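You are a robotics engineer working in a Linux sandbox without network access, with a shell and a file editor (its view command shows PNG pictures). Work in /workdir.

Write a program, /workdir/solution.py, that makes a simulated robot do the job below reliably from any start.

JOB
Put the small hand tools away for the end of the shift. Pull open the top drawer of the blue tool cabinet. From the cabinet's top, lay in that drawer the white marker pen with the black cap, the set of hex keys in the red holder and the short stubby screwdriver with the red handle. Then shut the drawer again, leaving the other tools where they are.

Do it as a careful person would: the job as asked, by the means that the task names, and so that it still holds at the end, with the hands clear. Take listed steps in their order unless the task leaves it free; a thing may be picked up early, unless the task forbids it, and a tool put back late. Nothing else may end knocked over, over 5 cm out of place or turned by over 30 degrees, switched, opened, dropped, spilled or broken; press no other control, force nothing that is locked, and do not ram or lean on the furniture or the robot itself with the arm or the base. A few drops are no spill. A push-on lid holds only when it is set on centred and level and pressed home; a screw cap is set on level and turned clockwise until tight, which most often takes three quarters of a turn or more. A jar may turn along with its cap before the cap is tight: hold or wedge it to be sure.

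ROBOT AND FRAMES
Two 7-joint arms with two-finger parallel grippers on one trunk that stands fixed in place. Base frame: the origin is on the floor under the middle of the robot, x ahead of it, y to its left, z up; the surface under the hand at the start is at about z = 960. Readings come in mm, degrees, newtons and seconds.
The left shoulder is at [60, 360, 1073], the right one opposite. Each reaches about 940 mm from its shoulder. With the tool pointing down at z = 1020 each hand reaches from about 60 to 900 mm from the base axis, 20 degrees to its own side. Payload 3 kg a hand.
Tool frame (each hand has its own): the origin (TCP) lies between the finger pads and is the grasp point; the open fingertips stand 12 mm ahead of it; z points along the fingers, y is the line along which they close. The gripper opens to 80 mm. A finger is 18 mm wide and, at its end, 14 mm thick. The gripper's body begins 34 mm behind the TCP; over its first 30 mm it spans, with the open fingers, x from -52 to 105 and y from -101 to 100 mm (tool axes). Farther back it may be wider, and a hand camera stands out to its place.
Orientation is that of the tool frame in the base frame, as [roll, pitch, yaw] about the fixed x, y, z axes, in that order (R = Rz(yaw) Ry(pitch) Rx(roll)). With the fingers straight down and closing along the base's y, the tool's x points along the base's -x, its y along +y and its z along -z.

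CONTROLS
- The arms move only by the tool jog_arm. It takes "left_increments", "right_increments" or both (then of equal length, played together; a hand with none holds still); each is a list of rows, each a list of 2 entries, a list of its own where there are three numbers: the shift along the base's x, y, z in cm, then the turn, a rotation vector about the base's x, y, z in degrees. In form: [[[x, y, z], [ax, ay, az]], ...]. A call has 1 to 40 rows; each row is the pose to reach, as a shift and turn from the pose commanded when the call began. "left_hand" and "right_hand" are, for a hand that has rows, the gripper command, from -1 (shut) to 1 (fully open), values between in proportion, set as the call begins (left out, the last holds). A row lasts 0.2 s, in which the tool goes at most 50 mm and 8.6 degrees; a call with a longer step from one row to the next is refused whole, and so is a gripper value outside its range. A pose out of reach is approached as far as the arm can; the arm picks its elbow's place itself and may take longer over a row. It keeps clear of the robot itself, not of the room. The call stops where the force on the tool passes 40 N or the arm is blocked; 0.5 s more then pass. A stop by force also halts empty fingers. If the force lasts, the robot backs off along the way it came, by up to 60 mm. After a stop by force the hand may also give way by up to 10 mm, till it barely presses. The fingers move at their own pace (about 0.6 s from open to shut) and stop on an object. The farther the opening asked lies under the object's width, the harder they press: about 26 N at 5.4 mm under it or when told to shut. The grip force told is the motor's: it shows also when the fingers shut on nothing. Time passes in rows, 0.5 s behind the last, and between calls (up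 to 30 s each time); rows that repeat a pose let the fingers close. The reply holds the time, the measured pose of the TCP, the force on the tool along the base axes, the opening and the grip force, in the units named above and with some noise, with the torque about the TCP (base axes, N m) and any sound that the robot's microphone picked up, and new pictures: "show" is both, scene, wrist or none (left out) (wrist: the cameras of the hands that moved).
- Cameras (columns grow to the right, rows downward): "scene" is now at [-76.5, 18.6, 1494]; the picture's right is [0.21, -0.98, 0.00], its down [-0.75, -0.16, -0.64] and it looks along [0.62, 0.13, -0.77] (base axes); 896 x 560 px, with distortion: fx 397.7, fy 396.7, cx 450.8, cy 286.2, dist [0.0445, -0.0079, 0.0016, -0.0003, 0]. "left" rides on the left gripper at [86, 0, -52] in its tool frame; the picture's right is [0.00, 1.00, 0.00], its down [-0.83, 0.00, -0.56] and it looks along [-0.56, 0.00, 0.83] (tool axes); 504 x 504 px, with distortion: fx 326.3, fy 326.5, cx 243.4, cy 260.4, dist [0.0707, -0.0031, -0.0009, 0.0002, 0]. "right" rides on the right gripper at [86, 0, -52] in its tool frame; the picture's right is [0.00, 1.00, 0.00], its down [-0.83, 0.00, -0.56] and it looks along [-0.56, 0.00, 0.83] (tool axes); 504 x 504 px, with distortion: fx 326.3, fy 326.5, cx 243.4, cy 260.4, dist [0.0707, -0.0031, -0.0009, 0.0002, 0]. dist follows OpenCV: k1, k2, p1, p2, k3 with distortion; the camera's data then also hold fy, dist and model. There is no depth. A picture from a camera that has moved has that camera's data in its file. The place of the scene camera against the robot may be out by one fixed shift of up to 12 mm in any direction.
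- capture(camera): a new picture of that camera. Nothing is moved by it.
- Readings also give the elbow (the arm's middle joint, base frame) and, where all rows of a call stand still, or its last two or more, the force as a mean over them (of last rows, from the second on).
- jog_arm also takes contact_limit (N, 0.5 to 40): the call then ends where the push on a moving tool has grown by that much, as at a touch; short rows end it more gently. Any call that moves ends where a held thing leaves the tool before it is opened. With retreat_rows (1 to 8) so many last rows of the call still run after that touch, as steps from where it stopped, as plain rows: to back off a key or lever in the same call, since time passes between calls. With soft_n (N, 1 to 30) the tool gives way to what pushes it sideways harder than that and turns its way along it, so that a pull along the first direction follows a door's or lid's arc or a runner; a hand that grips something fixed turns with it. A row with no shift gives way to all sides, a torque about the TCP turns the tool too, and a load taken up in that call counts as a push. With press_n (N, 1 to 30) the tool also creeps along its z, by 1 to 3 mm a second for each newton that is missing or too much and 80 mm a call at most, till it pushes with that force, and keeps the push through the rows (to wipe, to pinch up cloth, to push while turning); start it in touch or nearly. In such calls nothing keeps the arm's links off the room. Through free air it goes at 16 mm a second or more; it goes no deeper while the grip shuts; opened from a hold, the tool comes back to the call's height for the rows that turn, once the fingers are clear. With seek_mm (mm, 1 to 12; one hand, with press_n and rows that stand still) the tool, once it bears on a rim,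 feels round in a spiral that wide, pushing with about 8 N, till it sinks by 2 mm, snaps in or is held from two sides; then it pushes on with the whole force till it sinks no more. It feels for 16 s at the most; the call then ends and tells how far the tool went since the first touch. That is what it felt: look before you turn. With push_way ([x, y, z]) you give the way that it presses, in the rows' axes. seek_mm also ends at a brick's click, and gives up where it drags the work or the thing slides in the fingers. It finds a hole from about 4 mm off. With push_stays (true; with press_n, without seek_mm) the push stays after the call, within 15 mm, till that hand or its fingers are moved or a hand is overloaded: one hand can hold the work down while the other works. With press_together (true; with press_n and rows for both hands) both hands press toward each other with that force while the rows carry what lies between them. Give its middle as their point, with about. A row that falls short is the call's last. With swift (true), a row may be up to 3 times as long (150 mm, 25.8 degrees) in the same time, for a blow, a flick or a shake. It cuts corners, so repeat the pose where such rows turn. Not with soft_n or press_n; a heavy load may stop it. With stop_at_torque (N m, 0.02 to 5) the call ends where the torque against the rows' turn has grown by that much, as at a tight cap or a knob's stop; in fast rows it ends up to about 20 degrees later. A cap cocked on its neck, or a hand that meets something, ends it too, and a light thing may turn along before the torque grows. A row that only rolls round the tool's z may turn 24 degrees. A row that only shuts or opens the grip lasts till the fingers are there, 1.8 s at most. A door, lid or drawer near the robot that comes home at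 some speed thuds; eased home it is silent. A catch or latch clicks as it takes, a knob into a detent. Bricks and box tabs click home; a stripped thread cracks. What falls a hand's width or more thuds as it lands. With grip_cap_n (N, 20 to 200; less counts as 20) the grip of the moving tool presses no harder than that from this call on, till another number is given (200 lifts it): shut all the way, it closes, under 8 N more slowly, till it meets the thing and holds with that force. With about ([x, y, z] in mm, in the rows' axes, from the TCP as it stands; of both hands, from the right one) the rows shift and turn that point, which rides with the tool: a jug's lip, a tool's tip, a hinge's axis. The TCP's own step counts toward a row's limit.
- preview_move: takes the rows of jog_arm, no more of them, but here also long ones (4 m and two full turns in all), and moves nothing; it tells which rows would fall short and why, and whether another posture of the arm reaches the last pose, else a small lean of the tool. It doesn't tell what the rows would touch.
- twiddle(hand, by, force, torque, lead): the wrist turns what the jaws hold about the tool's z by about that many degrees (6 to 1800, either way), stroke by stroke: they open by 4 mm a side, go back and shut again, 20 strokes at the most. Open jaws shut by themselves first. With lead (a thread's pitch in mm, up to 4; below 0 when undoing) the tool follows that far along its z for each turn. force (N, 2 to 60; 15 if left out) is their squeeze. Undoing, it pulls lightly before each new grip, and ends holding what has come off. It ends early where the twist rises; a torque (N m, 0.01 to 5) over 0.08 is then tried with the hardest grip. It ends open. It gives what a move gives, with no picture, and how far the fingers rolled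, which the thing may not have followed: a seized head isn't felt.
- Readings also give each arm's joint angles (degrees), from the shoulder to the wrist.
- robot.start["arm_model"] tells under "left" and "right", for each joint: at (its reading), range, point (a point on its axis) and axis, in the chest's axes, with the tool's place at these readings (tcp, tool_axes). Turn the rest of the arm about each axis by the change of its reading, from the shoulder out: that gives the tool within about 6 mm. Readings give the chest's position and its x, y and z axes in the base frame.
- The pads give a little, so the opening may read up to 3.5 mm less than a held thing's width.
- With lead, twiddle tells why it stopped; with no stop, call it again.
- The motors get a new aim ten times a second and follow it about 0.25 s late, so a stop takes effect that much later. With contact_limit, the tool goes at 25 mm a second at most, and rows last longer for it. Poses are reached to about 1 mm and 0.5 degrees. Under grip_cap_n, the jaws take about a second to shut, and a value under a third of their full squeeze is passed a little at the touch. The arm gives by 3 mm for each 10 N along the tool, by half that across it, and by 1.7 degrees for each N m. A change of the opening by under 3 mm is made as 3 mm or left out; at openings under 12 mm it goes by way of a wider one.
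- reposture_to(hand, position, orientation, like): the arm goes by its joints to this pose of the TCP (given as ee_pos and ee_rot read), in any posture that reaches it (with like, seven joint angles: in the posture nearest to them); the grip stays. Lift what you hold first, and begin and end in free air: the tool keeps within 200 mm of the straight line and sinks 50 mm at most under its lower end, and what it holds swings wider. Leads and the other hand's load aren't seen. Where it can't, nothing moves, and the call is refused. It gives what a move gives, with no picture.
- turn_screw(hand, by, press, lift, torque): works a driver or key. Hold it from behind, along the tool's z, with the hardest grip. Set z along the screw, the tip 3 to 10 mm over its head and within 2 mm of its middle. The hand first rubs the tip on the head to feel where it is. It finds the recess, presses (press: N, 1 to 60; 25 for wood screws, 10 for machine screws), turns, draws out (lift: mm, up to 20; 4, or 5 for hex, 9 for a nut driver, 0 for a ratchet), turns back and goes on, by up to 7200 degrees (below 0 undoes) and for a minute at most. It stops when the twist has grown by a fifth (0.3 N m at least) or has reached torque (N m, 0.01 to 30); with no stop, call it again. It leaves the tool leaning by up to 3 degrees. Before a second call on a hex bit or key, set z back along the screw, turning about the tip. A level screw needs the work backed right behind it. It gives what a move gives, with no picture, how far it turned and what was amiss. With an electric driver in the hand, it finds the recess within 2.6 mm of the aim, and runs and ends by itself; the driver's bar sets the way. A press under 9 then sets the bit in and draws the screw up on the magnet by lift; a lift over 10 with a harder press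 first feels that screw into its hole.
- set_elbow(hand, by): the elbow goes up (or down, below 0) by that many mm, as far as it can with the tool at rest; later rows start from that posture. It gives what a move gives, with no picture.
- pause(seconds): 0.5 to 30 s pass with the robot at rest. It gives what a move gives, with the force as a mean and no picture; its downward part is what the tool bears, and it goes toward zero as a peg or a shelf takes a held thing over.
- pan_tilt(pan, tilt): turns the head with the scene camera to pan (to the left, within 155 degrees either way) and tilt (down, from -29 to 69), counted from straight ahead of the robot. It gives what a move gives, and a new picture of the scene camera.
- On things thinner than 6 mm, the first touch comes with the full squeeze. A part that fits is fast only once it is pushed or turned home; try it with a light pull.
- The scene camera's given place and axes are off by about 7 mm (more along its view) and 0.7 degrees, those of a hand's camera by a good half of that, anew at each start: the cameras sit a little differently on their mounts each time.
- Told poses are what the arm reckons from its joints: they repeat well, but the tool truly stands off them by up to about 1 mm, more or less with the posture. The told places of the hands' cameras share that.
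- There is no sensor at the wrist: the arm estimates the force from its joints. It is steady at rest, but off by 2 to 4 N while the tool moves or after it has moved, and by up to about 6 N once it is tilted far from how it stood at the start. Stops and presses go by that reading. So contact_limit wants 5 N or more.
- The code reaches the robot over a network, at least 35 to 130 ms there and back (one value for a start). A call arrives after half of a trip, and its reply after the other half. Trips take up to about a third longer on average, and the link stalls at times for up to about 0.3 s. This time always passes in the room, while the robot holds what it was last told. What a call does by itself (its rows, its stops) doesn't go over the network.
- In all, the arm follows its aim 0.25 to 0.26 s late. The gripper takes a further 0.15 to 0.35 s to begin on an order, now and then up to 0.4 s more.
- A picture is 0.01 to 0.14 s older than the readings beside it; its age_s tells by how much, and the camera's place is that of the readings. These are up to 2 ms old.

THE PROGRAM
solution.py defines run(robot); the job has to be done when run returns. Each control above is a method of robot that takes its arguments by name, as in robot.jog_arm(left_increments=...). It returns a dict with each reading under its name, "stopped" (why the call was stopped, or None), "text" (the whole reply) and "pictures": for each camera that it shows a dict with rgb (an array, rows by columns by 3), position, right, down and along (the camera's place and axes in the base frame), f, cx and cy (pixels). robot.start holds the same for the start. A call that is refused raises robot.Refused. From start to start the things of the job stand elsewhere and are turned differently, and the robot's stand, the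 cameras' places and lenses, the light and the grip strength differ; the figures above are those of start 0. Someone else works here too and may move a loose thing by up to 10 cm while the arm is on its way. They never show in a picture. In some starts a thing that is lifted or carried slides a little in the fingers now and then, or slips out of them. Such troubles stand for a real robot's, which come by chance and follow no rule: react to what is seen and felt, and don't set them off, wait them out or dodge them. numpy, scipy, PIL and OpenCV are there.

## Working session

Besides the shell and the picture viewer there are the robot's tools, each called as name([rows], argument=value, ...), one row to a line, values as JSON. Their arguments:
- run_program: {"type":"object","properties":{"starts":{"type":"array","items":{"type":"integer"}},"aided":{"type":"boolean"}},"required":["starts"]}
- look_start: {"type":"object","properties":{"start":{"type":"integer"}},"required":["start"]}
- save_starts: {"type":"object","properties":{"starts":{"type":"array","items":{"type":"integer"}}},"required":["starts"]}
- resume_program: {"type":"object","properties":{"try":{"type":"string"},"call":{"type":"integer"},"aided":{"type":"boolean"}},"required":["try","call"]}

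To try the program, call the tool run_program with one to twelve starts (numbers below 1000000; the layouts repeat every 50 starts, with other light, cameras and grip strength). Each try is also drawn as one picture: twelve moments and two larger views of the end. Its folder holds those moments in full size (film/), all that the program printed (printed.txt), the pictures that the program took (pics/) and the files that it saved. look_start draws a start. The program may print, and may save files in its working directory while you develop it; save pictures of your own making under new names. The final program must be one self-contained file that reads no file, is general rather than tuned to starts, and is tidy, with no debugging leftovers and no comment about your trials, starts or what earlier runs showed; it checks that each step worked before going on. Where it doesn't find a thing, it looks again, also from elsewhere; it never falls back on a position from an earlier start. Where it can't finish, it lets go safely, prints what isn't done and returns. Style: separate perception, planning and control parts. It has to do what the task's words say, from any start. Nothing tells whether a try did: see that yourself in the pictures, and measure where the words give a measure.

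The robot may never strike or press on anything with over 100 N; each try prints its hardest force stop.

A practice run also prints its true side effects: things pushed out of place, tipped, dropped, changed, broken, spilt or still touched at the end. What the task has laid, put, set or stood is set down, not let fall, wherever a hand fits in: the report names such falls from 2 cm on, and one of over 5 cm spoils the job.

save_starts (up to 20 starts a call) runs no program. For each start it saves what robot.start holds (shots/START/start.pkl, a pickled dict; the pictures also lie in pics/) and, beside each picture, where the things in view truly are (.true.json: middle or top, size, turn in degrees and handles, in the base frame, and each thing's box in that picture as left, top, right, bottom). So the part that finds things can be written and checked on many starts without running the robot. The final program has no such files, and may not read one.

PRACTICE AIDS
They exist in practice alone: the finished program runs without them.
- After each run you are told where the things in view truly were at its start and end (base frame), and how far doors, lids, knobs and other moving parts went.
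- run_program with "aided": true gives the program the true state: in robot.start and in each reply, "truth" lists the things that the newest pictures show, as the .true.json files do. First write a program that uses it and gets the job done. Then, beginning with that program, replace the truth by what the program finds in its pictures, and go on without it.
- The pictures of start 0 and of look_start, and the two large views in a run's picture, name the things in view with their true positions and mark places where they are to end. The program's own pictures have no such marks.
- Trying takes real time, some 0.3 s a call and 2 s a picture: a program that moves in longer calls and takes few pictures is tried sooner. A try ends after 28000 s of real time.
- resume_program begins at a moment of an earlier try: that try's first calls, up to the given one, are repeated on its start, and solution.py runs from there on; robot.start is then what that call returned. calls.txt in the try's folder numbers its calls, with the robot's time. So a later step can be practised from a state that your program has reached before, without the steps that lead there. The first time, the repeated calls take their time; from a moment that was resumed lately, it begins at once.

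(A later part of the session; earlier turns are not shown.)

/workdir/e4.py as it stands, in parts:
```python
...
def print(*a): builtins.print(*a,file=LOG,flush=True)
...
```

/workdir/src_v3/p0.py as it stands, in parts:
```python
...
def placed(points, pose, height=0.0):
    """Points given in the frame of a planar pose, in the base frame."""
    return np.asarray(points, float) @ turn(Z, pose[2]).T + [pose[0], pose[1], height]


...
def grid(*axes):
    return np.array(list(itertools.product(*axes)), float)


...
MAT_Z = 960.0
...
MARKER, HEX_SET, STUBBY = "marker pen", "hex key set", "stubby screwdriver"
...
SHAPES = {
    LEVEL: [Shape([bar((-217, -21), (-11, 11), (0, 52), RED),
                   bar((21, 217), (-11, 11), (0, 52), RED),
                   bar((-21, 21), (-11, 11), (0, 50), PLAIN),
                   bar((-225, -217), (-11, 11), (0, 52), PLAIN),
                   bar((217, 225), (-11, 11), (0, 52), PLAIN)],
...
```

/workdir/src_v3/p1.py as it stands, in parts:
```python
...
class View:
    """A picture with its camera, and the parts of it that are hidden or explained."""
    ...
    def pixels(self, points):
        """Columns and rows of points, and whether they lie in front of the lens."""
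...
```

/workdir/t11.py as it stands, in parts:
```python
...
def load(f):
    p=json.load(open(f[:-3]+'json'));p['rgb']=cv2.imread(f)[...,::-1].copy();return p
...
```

run_program(starts=[0,2,18,29], aided=true)

```text
start 0: the program ran to its end; ended at 1374 s after 521 calls; force stops 0; side effects: stubby screwdriver was dropped, not set down; stubby screwdriver was let fall 7 cm into its place; picture: runs/045_start0/film.png
truly, at the start (base frame, mm): top tool cabinet drawer middle [571.0, 0.0, 872.0], slid to 0.0 (shut 0.0, open 375.0); marker pen middle [495.0, -148.0, 969.0], turned 73.0 degrees; hex key set middle [769.0, -87.0, 974.0], turned -72.0 degrees; stubby screwdriver middle [635.0, -200.0, 976.0], turned -95.0 degrees; wire brush middle [488.0, 76.0, 980.0], turned -83.0 degrees; spirit level middle [646.0, 99.0, 986.0], turned -83.0 degrees; hex key middle [509.0, 298.0, 962.0], turned 7.0 degrees; flat screwdriver middle [755.0, 143.0, 975.0], turned -95.0 degrees; second tool cabinet drawer middle [571.0, 0.0, 779.0], slid to 0.0 (shut 0.0, open 375.0)
truly, at the end (base frame, mm): top tool cabinet drawer middle [325.0, 0.0, 872.0], slid to 246.6 (shut 0.0, open 375.0); marker pen middle [331.0, 6.0, 860.0], turned 0.0 degrees; top tool cabinet drawer inside top [414.0, 0.0, 852.0], turned -90.0 degrees; hex key set middle [489.0, -32.0, 1010.0], turned -168.0 degrees; stubby screwdriver middle [583.0, -87.0, 970.0], turned -19.0 degrees; hex key middle [509.0, 299.0, 962.0], turned 5.0 degrees
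truly, parts that move: top tool cabinet drawer slides from 0 (shut) to 375 (open) mm: 0 at the start, 0 to 246.6 on the way, 246.6 at the end; second tool cabinet drawer slides from 0 (shut) to 375 (open) mm: 0 at the start, 0 to 0 on the way, 0 at the end; third tool cabinet drawer slides from 0 (shut) to 375 (open) mm: 0 at the start, 0 to 0 on the way, 0 at the end; fourth tool cabinet drawer slides from 0 (shut) to 375 (open) mm: 0 at the start, 0 to 0 on the way, 0 at the end
Not done: the hex key set is not in the drawer (skipped); the stubby screwdriver is not in the drawer (skipped); the drawer is not shut

start 2: the program ran to its end; ended at 2366 s after 721 calls; force stops 0; side effects: marker was dropped, not set down; hex keys was dropped, not set down; marker pen was let fall 5 cm into its place; hex key set was let fall 6 cm into its place; stubby screwdriver was let fall 3 cm into its place; picture: runs/045_start2/film.png
truly, at the start (base frame, mm): top tool cabinet drawer middle [571.0, 50.0, 872.0], slid to 0.0 (shut 0.0, open 375.0); marker pen middle [718.0, -182.0, 969.0], turned -72.0 degrees; hex key set middle [842.0, -230.0, 974.0], turned -132.0 degrees; stubby screwdriver middle [810.0, 3.0, 976.0], turned -119.0 degrees; spirit level middle [657.0, 149.0, 986.0], turned -83.0 degrees; wire brush middle [488.0, 126.0, 980.0], turned -83.0 degrees; hex key middle [509.0, 348.0, 962.0], turned 7.0 degrees; flat screwdriver middle [766.0, 193.0, 975.0], turned -95.0 degrees
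truly, at the end (base frame, mm): top tool cabinet drawer middle [324.0, 50.0, 872.0], slid to 247.4 (shut 0.0, open 375.0); marker pen middle [662.0, 58.0, 973.0], turned -83.0 degrees; top tool cabinet drawer inside top [414.0, 50.0, 852.0], turned -90.0 degrees; hex key set middle [720.0, 159.0, 974.0], turned 155.0 degrees; stubby screwdriver middle [701.0, 40.0, 974.0], turned -136.0 degrees; hex key middle [509.0, 348.0, 962.0], turned 7.0 degrees
truly, parts that move: top tool cabinet drawer slides from 0 (shut) to 375 (open) mm: 0 at the start, 0 to 247.4 on the way, 247.4 at the end; second tool cabinet drawer slides from 0 (shut) to 375 (open) mm: 0 at the start, 0 to 0 on the way, 0 at the end; third tool cabinet drawer slides from 0 (shut) to 375 (open) mm: 0 at the start, 0 to 0 on the way, 0 at the end; fourth tool cabinet drawer slides from 0 (shut) to 375 (open) mm: 0 at the start, 0 to 0 on the way, 0 at the end
Not done: the marker pen is not in the drawer (skipped); the hex key set is not in the drawer (it could not be sighted from above); the stubby screwdriver is not in the drawer (skipped); the drawer is not shut

start 18: the program ran to its end; ended at 972 s after 385 calls; force stops 0; side effects: marker was dropped, not set down; stubby screwdriver was dropped, not set down; marker pen was let fall 13 cm into its place; stubby screwdriver was let fall 8 cm into its place; picture: runs/045_start18/film.png
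truly, at the start (base frame, mm): top tool cabinet drawer middle [521.0, 50.0, 872.0], slid to 0.0 (shut 0.0, open 375.0); marker pen middle [494.0, -198.0, 969.0], turned -34.0 degrees; hex key set middle [718.0, -180.0, 974.0], turned -165.0 degrees; stubby screwdriver middle [794.0, -5.0, 976.0], turned -14.0 degrees; spirit level middle [638.0, 121.0, 986.0], turned -83.0 degrees; wire brush middle [438.0, 126.0, 980.0], turned -82.0 degrees; flat screwdriver middle [747.0, 165.0, 975.0], turned -95.0 degrees; hex key middle [459.0, 348.0, 962.0], turned 7.0 degrees
truly, at the end (base frame, mm): top tool cabinet drawer middle [321.0, 50.0, 872.0], slid to 200.2 (shut 0.0, open 375.0); marker pen middle [227.0, -32.0, 861.0], turned -85.0 degrees; top tool cabinet drawer inside top [411.0, 50.0, 852.0], turned -90.0 degrees; hex key set middle [525.0, -22.0, 974.0], turned 98.0 degrees; stubby screwdriver middle [710.0, 157.0, 969.0], turned 95.0 degrees; hex key middle [459.0, 348.0, 962.0], turned 7.0 degrees
truly, parts that move: top tool cabinet drawer slides from 0 (shut) to 375 (open) mm: 0 at the start, 0 to 200.2 on the way, 200.2 at the end; second tool cabinet drawer slides from 0 (shut) to 375 (open) mm: 0 at the start, 0 to 0 on the way, 0 at the end; third tool cabinet drawer slides from 0 (shut) to 375 (open) mm: 0 at the start, 0 to 0 on the way, 0 at the end; fourth tool cabinet drawer slides from 0 (shut) to 375 (open) mm: 0 at the start, 0 to 0 on the way, 0 at the end
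Not done: the hex key set is not in the drawer (it could not be sighted from above); the stubby screwdriver is not in the drawer (skipped); the drawer is not shut

start 29: the program ran to its end; ended at 1449 s after 524 calls; force stops 0; side effects: marker was dropped, not set down; hex key set was let fall 3 cm into its place; stubby screwdriver was let fall 4 cm into its place; picture: runs/045_start29/film.png
truly, at the start (base frame, mm): top tool cabinet drawer middle [571.0, 50.0, 872.0], slid to 0.0 (shut 0.0, open 375.0); marker pen middle [610.0, 23.0, 969.0], turned 65.0 degrees; hex key set middle [817.0, -205.0, 974.0], turned 74.0 degrees; stubby screwdriver middle [844.0, -14.0, 976.0], turned -117.0 degrees; wire brush middle [488.0, 126.0, 980.0], turned -82.0 degrees; hex key middle [509.0, 348.0, 962.0], turned 7.0 degrees; spirit level middle [711.0, 149.0, 986.0], turned -83.0 degrees; flat screwdriver middle [820.0, 193.0, 975.0], turned -95.0 degrees
truly, at the end (base frame, mm): top tool cabinet drawer middle [325.0, 50.0, 872.0], slid to 246.6 (shut 0.0, open 375.0); marker pen middle [385.0, -114.0, 861.0], turned 123.0 degrees; top tool cabinet drawer inside top [414.0, 50.0, 852.0], turned -90.0 degrees; hex key set middle [561.0, 86.0, 974.0], turned 118.0 degrees; stubby screwdriver middle [495.0, 95.0, 1006.0], turned -146.0 degrees; hex key middle [509.0, 348.0, 962.0], turned 7.0 degrees
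truly, parts that move: top tool cabinet drawer slides from 0 (shut) to 375 (open) mm: 0 at the start, 0 to 246.6 on the way, 246.6 at the end; second tool cabinet drawer slides from 0 (shut) to 375 (open) mm: 0 at the start, 0 to 0 on the way, 0 at the end; third tool cabinet drawer slides from 0 (shut) to 375 (open) mm: 0 at the start, 0 to 0 on the way, 0 at the end; fourth tool cabinet drawer slides from 0 (shut) to 375 (open) mm: 0 at the start, 0 to 0 on the way, 0 at the end
Not done: the hex key set is not in the drawer (it could not be sighted from above); the stubby screwdriver is not in the drawer (skipped); the drawer is not shut
```

```bash
cd /workdir; for s in 0 2 18 29; do echo == $s; grep -h "^DROP\|^FAULT" runs/045_start$s/log.txt | cut -c1-150; done; ls runs/045_start*/odd*
```

```text
== 0
DROP mark over wire brush [508, -18, 1048] FLAT ([573.0, -36.0, 968.0], 47.0, 36, [955.0, 982.0])
DROP mark over wire brush [499, -13, 1048] FLAT ([616.0, -38.0, 968.0], 89.0, 54, [954.0, 982.0])
DROP mark over spirit level [682, -30, 1052] FLAT ([712.0, -46.0, 969.0], 102.0, 18, [957.0, 980.0])
DROP mark over spirit level [657, -76, 1049] FLAT ([609.0, -71.0, 970.0], 106.0, 72, [957.0, 983.0])
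DROP hex  over wire brush [508, 161, 1053] FLAT ([505.0, 191.0, 974.0], -71.0, 0, [960.0, 988.0])
DROP hex  over spirit level [618, -1, 1051] FLAT ([552.0, 20.0, 974.0], -81.0, 180, [960.0, 988.0])
DROP hex  over wire brush [484, -8, 1056] ODD ([490.0, -33.0, 1010.0], -169.0, 176, [992.0, 1027.0])
FAULT skipped
DROP stub over wire brush [491, 95, 1051] FLAT ([597.0, 81.0, 976.0], -96.0, 0, [960.0, 993.0])
DROP stub over spirit level [666, 132, 1052] FLAT ([738.0, 99.0, 974.0], -21.0, 100, [949.0, 1000.0])
DROP stub over spirit level [669, 96, 1052] FLAT ([742.0, 92.0, 977.0], -20.0, 64, [952.0, 1002.0])
DROP stub over wire brush [544, -11, 1053] ODD ([583.0, -87.0, 970.0], -19.0, 154, [937.0, 1002.0])
FAULT skipped
== 2
DROP mark over wire brush [533, 51, 1049] FLAT ([571.0, 80.0, 968.0], -74.0, 145, [954.0, 982.0])
DROP mark over wire brush [510, 105, 1052] FLAT ([554.0, 119.0, 968.0], -75.0, 162, [956.0, 981.0])
DROP mark over spirit level [638, 140, 1050] FLAT ([513.0, 112.0, 969.0], -71.0, 18, [958.0, 981.0])
FAULT it could not be brought to the drawer
DROP hex  over wire brush [521, 194, 1052] FLAT ([512.0, 223.0, 974.0], 179.0, 0, [960.0, 988.0])
DROP hex  over spirit level [698, 133, 1052] FLAT ([713.0, 139.0, 974.0], 118.0, 180, [960.0, 988.0])
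FAULT it could not be brought to the drawer
DROP stub over spirit level [639, 128, 1053] ODD ([615.0, 129.0, 1028.0], 178.0, 0, [1012.0, 1045.0])
FAULT skipped
DROP mark over spirit level [671, 90, 1054] ODD ([662.0, 58.0, 973.0], -83.0, 172, [958.0, 988.0])
FAULT skipped
FAULT it could not be sighted from above
FAULT it could not be sighted from above
== 18
DROP mark over wire brush [438, 87, 1048] FLAT ([227.0, -32.0, 861.0], -85.0, 0, [852.0, 870.0])
DROP hex  over spirit level [600, 65, 1053] FLAT ([570.0, 25.0, 974.0], 98.0, 180, [960.0, 988.0])
FAULT it could not be sighted from above
DROP stub over spirit level [669, 158, 1053] ODD ([710.0, 157.0, 969.0], 95.0, 166, [942.0, 997.0])
FAULT skipped
FAULT it could not be sighted from above
FAULT it could not be sighted from above
== 29
DROP mark over wire brush [507, 49, 1049] FLAT ([385.0, -114.0, 861.0], 123.0, 18, [849.0, 872.0])
DROP hex  over wire brush [522, 105, 1052] FLAT ([529.0, 88.0, 974.0], 92.0, 0, [960.0, 988.0])
DROP hex  over wire brush [516, 64, 1054] FLAT ([554.0, 83.0, 974.0], 118.0, 180, [960.0, 988.0])
FAULT it could not be sighted from above
DROP stub over wire brush [503, 99, 1053] ODD ([495.0, 95.0, 1006.0], -146.0, 63, [955.0, 1056.0])
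FAULT skipped
FAULT it could not be sighted from above
FAULT it could not be sighted from above
runs/045_start0/odd_hex.pkl
runs/045_start0/odd_stub.pkl
runs/045_start18/odd_stub.pkl
runs/045_start2/odd_mark.pkl
runs/045_start2/odd_stub.pkl
runs/045_start29/odd_stub.pkl
```

```bash
cd /workdir && for s in 29 18 0; do echo == $s; grep -n -A22 "^DROP hex.*180," runs/045_start$s/log.txt | grep -v " t[0-9].* n[0-9]" | cut -c1-190 | head -24; done
```

```text
== 29
161:DROP hex  over wire brush [516, 64, 1054] FLAT ([554.0, 83.0, 974.0], 118.0, 180, [960.0, 988.0])
164-  #114 capture right
165-SEE20 update drawer 241 hex :- | mark e[-1, 0, 0] m0.91 0.0s cab [438.0, 48.5, -0.1]
166-SEEK hex key set
168-  #116 capture right
169-SEE21 update drawer 241 hex :- | mark e[-3, 4, -1] m0.80 0.0s cab [438.0, 48.5, -0.1]
172-STRAIGHTEN [-30, -26, 0, 120, 0, 86, -30]
174-  #120 capture left
176-  #122 capture right
177-SEE22 survey top spir e[-1, 0, -180] m0.94 | wire e[24, 10, 1] m0.87 s0.6 | hex  e[-3, 0, 180] m0.43 | stub e[-1, -3, -1] m0.84 | flat e[-3, -2, -1] m0.85 2.8s cab [438.0, 48.5, -0.1]
178-PLAN left c6.2 p14 r0 k0 gap3 at[554.5, 77.3, 989.4] push[9, 5, 0]
181-STRAIGHTEN goal [37, 10, -5, 91, -6, 91, -30]
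183-  #126 capture left
== 18
79:DROP hex  over spirit level [600, 65, 1053] FLAT ([570.0, 25.0, 974.0], 98.0, 180, [960.0, 988.0])
81-  #58 capture right
82-SEE8 update drawer 198 hex :- | mark e[0, 1, 0] m0.79 s0.5 u1.2 0.1s cab [389.0, 51.3, -0.2]
83-SEEK hex key set
85-  #60 capture right
86-SEE9 update drawer 198 hex :- | mark e[0, 0, 0] m0.79 0.1s cab [389.0, 51.3, -0.2]
89-STRAIGHTEN [-30, -26, 0, 120, 0, 86, -29]
91-  #64 capture left
93-  #66 capture right
94-SEE10 survey top spir e[2, 0, 180] m0.94 | wire e[6, 4, 0] m0.80 s0.8 | hex  e[3, 6, -179] m0.46 | stub e[0, -4, -6] m0.82 | flat e[2, -3, 0] m0.83 4.5s cab [389.0, 51.3, -0.2]
95-PLAN left c2.1 p0 r4 k0 gap14 at[572.2, 33.0, 980.5] pushNone
98-STRAIGHTEN goal [33, 6, 0, 98, -3, 72, -47]
100-  #70 capture left
101-SEE11 update top spir e[2, 0, 180] m0.94 | wire e[6, 4, 0] m0.80 s0.8 | hex  e[-1, 8, 178] m0.32 s0.8 | flat e[2, -3, 0] m0.83 0.2s cab [389.0, 51.3, -0.2]
== 0
393:DROP hex  over spirit level [618, -1, 1051] FLAT ([552.0, 20.0, 974.0], -81.0, 180, [960.0, 988.0])
396-  #277 capture left
397-SEE49 update drawer 241 hex :- | mark e[-1, -1, 0] m0.84 0.1s cab [439.0, -1.0, -0.1]
398-SEEK hex key set
401-STRAIGHTEN [-30, -26, 0, 120, 0, 86, -29]
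403-  #281 capture right
404-SEE50 update drawer 241 hex :- | mark e[-3, -1, 0] m0.85 0.1s cab [439.0, -1.0, -0.1]
407-  #284 capture left
409-  #286 capture right
410-SEE51 survey top spir e[-2, 2, 180] m0.93 | wire e[9, 14, 5] m0.93 s0.7 | hex  e[-2, 3, 0] m0.41 | stub e[2, -2, 1] m0.74 | flat e[-4, 0, -1] m0.79 2.9s cab [439.0, -1.0, -0.1]
411-PLAN left c1.1 p0 r0 k45 gap-18 at[549.3, 25.4, 1000.5] push[20, 0, 0]
414-STRAIGHTEN [-30, -26, 0, 120, 0, 86, -29]
```

```bash
cd /workdir && cat > crop.py <<'E'
import sys,pickle,cv2,numpy as np
exec(open('src/p0.py').read()+open('src/p1.py').read())
def crop(meta,centre,size=210,span=150):
    v=View(meta['picture']);v.position=meta['position']
    u,w,_=v.pixels(np.array([centre],np.float32));r=span/2*v.matrix[0,0]/np.linalg.norm(v.position-centre)
    M=np.array([[size/2/r,0,size/2-u[0]*size/2/r],[0,size/2/r,size/2-w[0]*size/2/r]])
    im=cv2.warpAffine(np.asarray(meta['picture']['rgb']),M,(size,size),flags=cv2.INTER_CUBIC)
    return (255*(im/255.)**(1/1.4)).astype(np.uint8)[...,::-1].copy()
def sheet(ims,n=6,name='v/a.png'):
    while len(ims)%n: ims.append(ims[0]*0)
    cv2.imwrite(name,np.vstack([np.hstack(ims[i:i+n]) for i in range(0,len(ims),n)]))
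if __name__=='__main__':
    ims=[]
    for a in sys.argv[2:]:
        d,ks=a.split(':');R=pickle.load(open(f'runs/{d}/rec.pkl','rb'))
        for k in ks.split(','):
            r=R[int(k)];n=[n for n in SHAPES if n.startswith(sys.argv[1])][0]
            for m in r['views']: ims.append(crop(m,r['truth'][n]['centre']))
    sheet(ims)
E
python crop.py hex 045_start29:22,23,24,25,26 045_start18:10,11,12,13,14 045_start0:51,52,53,54,55
```

```text
(no output)
```

View /workdir/v/a.png

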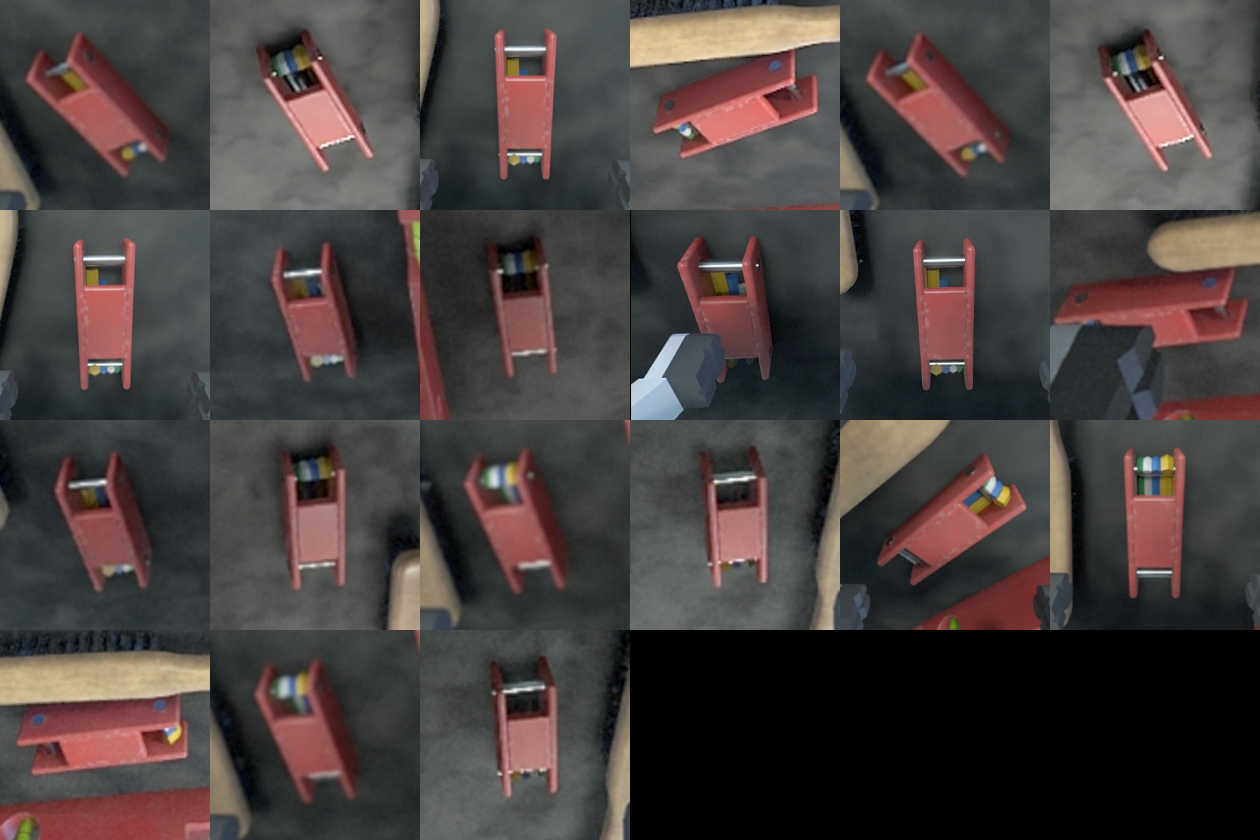

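```bash
cd /workdir && grep -h "^DROP\|^FAULT\|^PLAN\|^BOT\|STOP\|^LAY\|^SEEK" runs/045_start2/log.txt | sed -E 's/^  #([0-9]+).*(F\[[^]]*\]) (w[0-9.]+).*STOP/  stop#\1 \2 \3/' | cut -c1-100 | awk '!/^PLAN/{if(p)print p; p=""; print; next}{p=$0}' | head -64; python - <<'E'
exec(open('crop.py').read().split("if __name__")[0])
import glob
ims=[]
for f in sorted(glob.glob('runs/045*/odd*.pkl')):
    d=pickle.load(open(f,'rb'));t=d['truth'][d['name']];print(f,len(d['views']),t)
    row=[crop(m,t['centre'],span=190) for m in d['views']];ims+=row+[row[0]*0]*(6-len(row))
sheet(ims)
E
```

```text
PLAN right c1.5 p14 r0 k0 gap14 at[719.7, -179.9, 975.9] pushNone
BOT3 mark True m0.64 s1.00 d[-2, 1, 1] e[2, 0]
DROP mark over wire brush [533, 51, 1049] FLAT ([571.0, 80.0, 968.0], -74.0, 145, [954.0, 982.0])
SEEK marker pen
PLAN left c7.5 p-0 r4 k0 gap10 at[569.3, 82.1, 979.0] pushNone
BOT8 mark True m0.57 s1.00 d[-2, 0, -1] e[0, 0]
DROP mark over wire brush [510, 105, 1052] FLAT ([554.0, 119.0, 968.0], -75.0, 162, [956.0, 981.0])
SEEK marker pen
PLAN left c6.4 p0 r4 k0 gap4 at[553.1, 120.8, 977.5] pushNone
BOT13 mark True m0.64 s0.85 d[1, 0, 1] e[0, 0]
DROP mark over spirit level [638, 140, 1050] FLAT ([513.0, 112.0, 969.0], -71.0, 18, [958.0, 981.0])
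SEEK marker pen
PLAN left c1.9 p-7 r0 k75 gap-9 at[523.3, 119.6, 991.5] push[-1, 150, 0]
BOT18 mark True m0.20 s0.87 d[-1, -8, -1] e[2, 5]
  stop#110 F[-1, 0, 1] w0.0 stopped in row 5 (left hand): the force on the tool changed by as much a
SEEK marker pen
PLAN left c2.5 p-7 r0 k75 gap-9 at[522.7, 131.1, 991.5] push[-1, 150, 0]
  stop#133 F[1, -1, 1] w0.0 stopped in row 6 (left hand): the force on the tool changed by as much a
SEEK marker pen
PLAN left c3.2 p14 r0 k0 gap14 at[814.8, 328.5, 975.9] pushNone
SEEK marker pen
PLAN left c2.5 p-7 r0 k75 gap-9 at[520.3, 135.5, 991.5] push[-1, 150, 0]
  stop#160 F[0, -1, 1] w0.0 stopped in row 6 (left hand): the force on the tool changed by as much a
SEEK marker pen
PLAN left c3.3 p0 r0 k0 gap10 at[810.1, 331.2, 974.5] pushNone
SEEK marker pen
PLAN left c3.0 p-7 r0 k75 gap-9 at[520.7, 138.1, 991.5] push[-1, 150, 0]
  stop#187 F[0, -1, 1] w0.0 stopped in row 7 (left hand): the force on the tool changed by as much a
SEEK marker pen
PLAN left c3.2 p14 r0 k0 gap14 at[813.5, 329.2, 975.9] pushNone
SEEK marker pen
PLAN left c3.1 p-7 r0 k75 gap-9 at[520.8, 129.4, 991.5] push[-1, 150, 0]
  stop#214 F[1, -2, 0] w0.0 stopped in row 6 (left hand): the force on the tool changed by as much a
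SEEK marker pen
PLAN left c3.7 p-7 r0 k75 gap-9 at[519.6, 130.6, 991.5] push[-1, 150, 0]
  stop#237 F[0, 0, 0] w0.0 stopped in row 6 (left hand): the force on the tool changed by as much as
SEEK marker pen
FAULT it could not be brought to the drawer
PLAN right c2.9 p-14 r0 k0 gap14 at[843.1, -228.1, 979.4] pushNone
BOT44 hex  True m0.08 s0.92 d[2, 2, -2] e[0, 0]
DROP hex  over wire brush [521, 194, 1052] FLAT ([512.0, 223.0, 974.0], 179.0, 0, [960.0, 988.0])
SEEK hex key set
PLAN left c2.4 p14 r0 k0 gap7 at[523.1, 222.9, 979.4] pushNone
BOT49 hex  True m0.61 s0.72 d[1, -1, 1] e[0, 0]
DROP hex  over spirit level [698, 133, 1052] FLAT ([713.0, 139.0, 974.0], 118.0, 180, [960.0, 988.0]
SEEK hex key set
PLAN left c6.6 p7 r-8 k-0 gap4 at[716.0, 134.5, 978.7] pushNone
SEEK hex key set
PLAN left c5.3 p-0 r4 k0 gap14 at[733.8, 162.2, 992.0] push[9, 5, 0]
SEEK hex key set
PLAN left c7.5 p14 r-4 k36 gap19 at[709.8, 142.6, 993.6] push[9, 18, 0]
BOT61 hex  True m0.66 s0.76 d[0, -2, 1] e[-3, 2]
SEEK hex key set
PLAN left c1.2 p0 r0 k45 gap-18 at[625.6, 126.8, 1000.5] push[-35, 0, 0]
  stop#352 F[0, 0, 2] w0.0 stopped in row 8 (left hand): the force on the tool changed by as much as
SEEK hex key set
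PLAN left c1.2 p0 r0 k75 gap-18 at[625.6, 126.8, 1000.5] push[-35, 0, 0]
  stop#360 F[0, 0, -1] w0.0 stopped in row 8 (left hand): the force on the tool changed by as much a
SEEK hex key set
PLAN right c1.4 p0 r0 k75 gap-18 at[625.6, 126.8, 1000.5] push[-35, 0, 0]
  stop#370 F[1, 1, 0] w0.0 stopped in row 8 (right hand): the force on the tool changed by as much a
SEEK hex key set
PLAN right c1.5 p0 r0 k45 gap-18 at[625.6, 126.8, 1000.5] push[-35, 0, 0]
  stop#378 F[-1, 0, 1] w0.0 stopped in row 8 (right hand): the force on the tool changed by as much 
runs/045_start0/odd_hex.pkl 6 {'name': 'hex key set', 'centre': [490.0, -33.0, 1010.0], 'size': [105.0, 36.0, 28.0], 'yaw': -169.0, 'tilt': 176, 'foot_top_z': [992.0, 1027.0]}
runs/045_start0/odd_stub.pkl 6 {'name': 'stubby screwdriver', 'centre': [583.0, -87.0, 970.0], 'size': [95.0, 36.0, 33.0], 'yaw': -19.0, 'tilt': 154, 'foot_top_z': [937.0, 1002.0], 'handles': [[559.0, -79.0, 976.0]]}
runs/045_start18/odd_stub.pkl 4 {'name': 'stubby screwdriver', 'centre': [710.0, 157.0, 969.0], 'size': [95.0, 36.0, 33.0], 'yaw': 95.0, 'tilt': 166, 'foot_top_z': [942.0, 997.0], 'handles': [[713.0, 132.0, 976.0]]}
runs/045_start2/odd_mark.pkl 5 {'name': 'marker pen', 'centre': [662.0, 58.0, 973.0], 'size': [135.0, 20.0, 18.0], 'yaw': -83.0, 'tilt': 172, 'foot_top_z': [958.0, 988.0]}
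runs/045_start2/odd_stub.pkl 5 {'name': 'stubby screwdriver', 'centre': [615.0, 129.0, 1028.0], 'size': [95.0, 36.0, 33.0], 'yaw': 178.0, 'tilt': 0, 'foot_top_z': [1012.0, 1045.0], 'handles': [[641.0, 128.0, 1028.0]]}
runs/045_start29/odd_stub.pkl 6 {'name': 'stubby screwdriver', 'centre': [495.0, 95.0, 1006.0], 'size': [95.0, 36.0, 33.0], 'yaw': -146.0, 'tilt': 63, 'foot_top_z': [955.0, 1056.0], 'handles': [[504.0, 101.0, 982.0]]}
```

View /workdir/v/a.png

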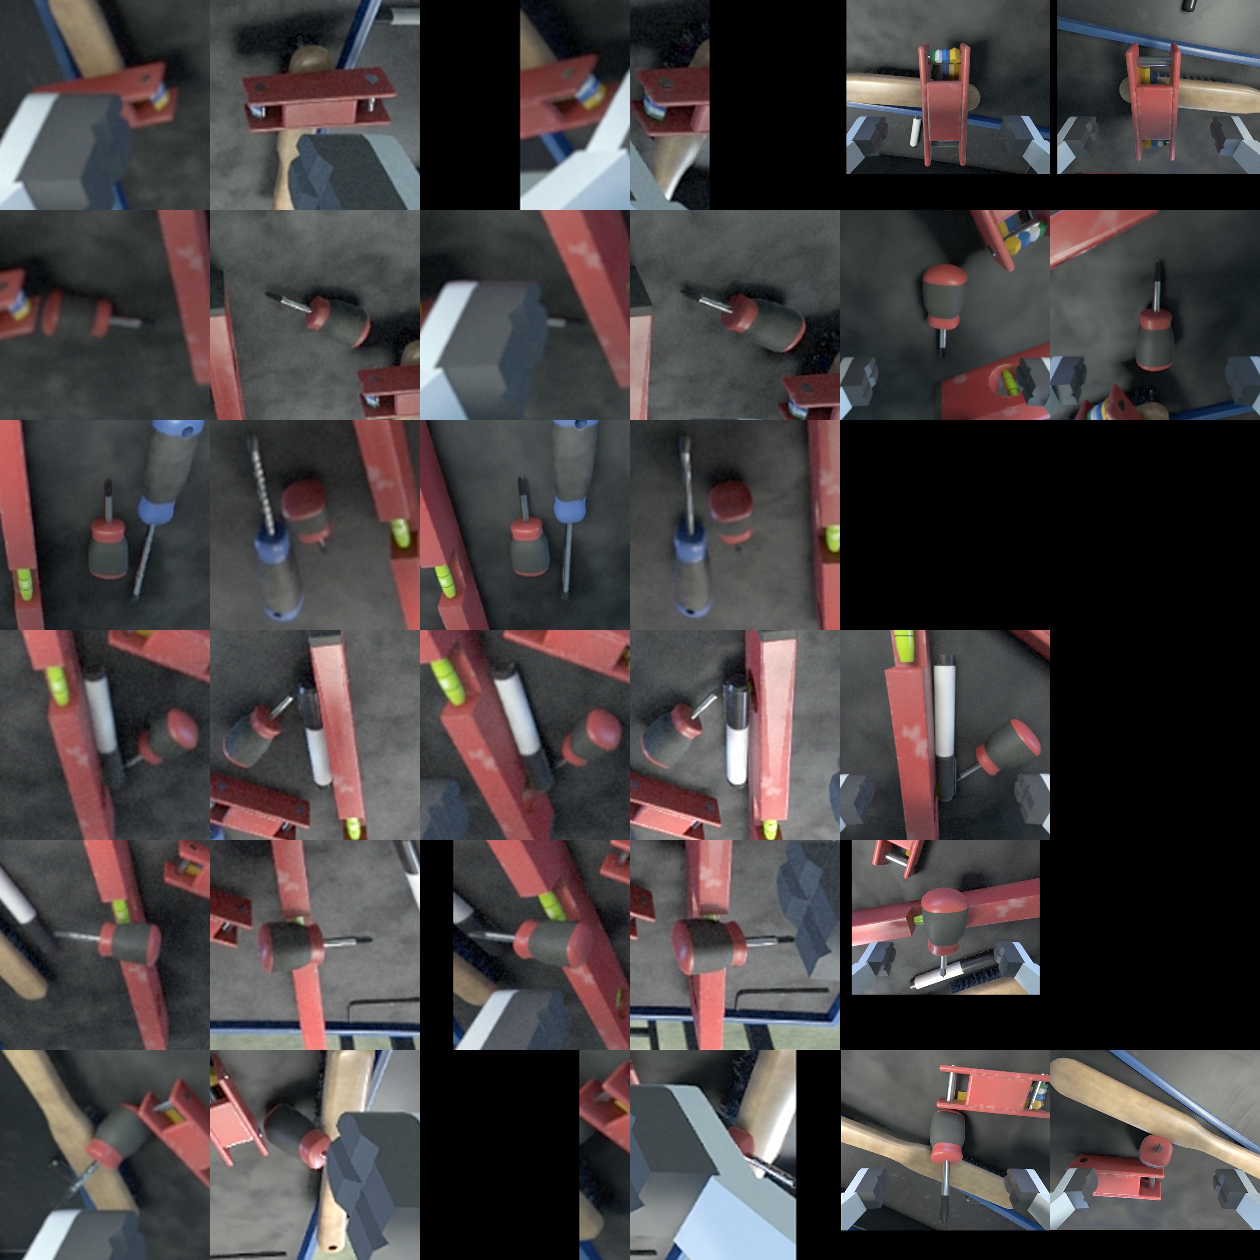

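```bash
cd /workdir && python - <<'E'
exec(open('crop.py').read().split("if __name__")[0])
ims=[]
for d,ks in (('045_start29',(23,26,24)),('045_start18',(11,13)),('045_start0',(55,54))):
    R=pickle.load(open(f'runs/{d}/rec.pkl','rb'))
    for k in ks:
        r=R[k];t=r['truth'][HEX_SET];m=r['views'][0];v=View(m['picture']);v.position=m['position']
        P=grid(np.arange(-30,30,1/3),np.arange(-70,70,1/3),[27])[:,[1,0,2]]
        u,w,_=v.pixels(placed(P,[*t['centre'][:2],t['yaw']],MAT_Z).astype(np.float32))
        im=cv2.remap(np.asarray(m['picture']['rgb']),u.reshape(180,420).astype(np.float32),w.reshape(180,420).astype(np.float32),cv2.INTER_CUBIC)
        im=(255*(im/255.)**(1/1.4)).astype(np.uint8)[...,::-1].copy()
        for x in range(-60,61,10): cv2.line(im,(210+3*x,0),(210+3*x,14 if x else 26),(0,255,255),1)
        ims.append(im)
sheet(ims,3)
E
ls runs/*/rec.pkl | wc -l
```

```text
125
```

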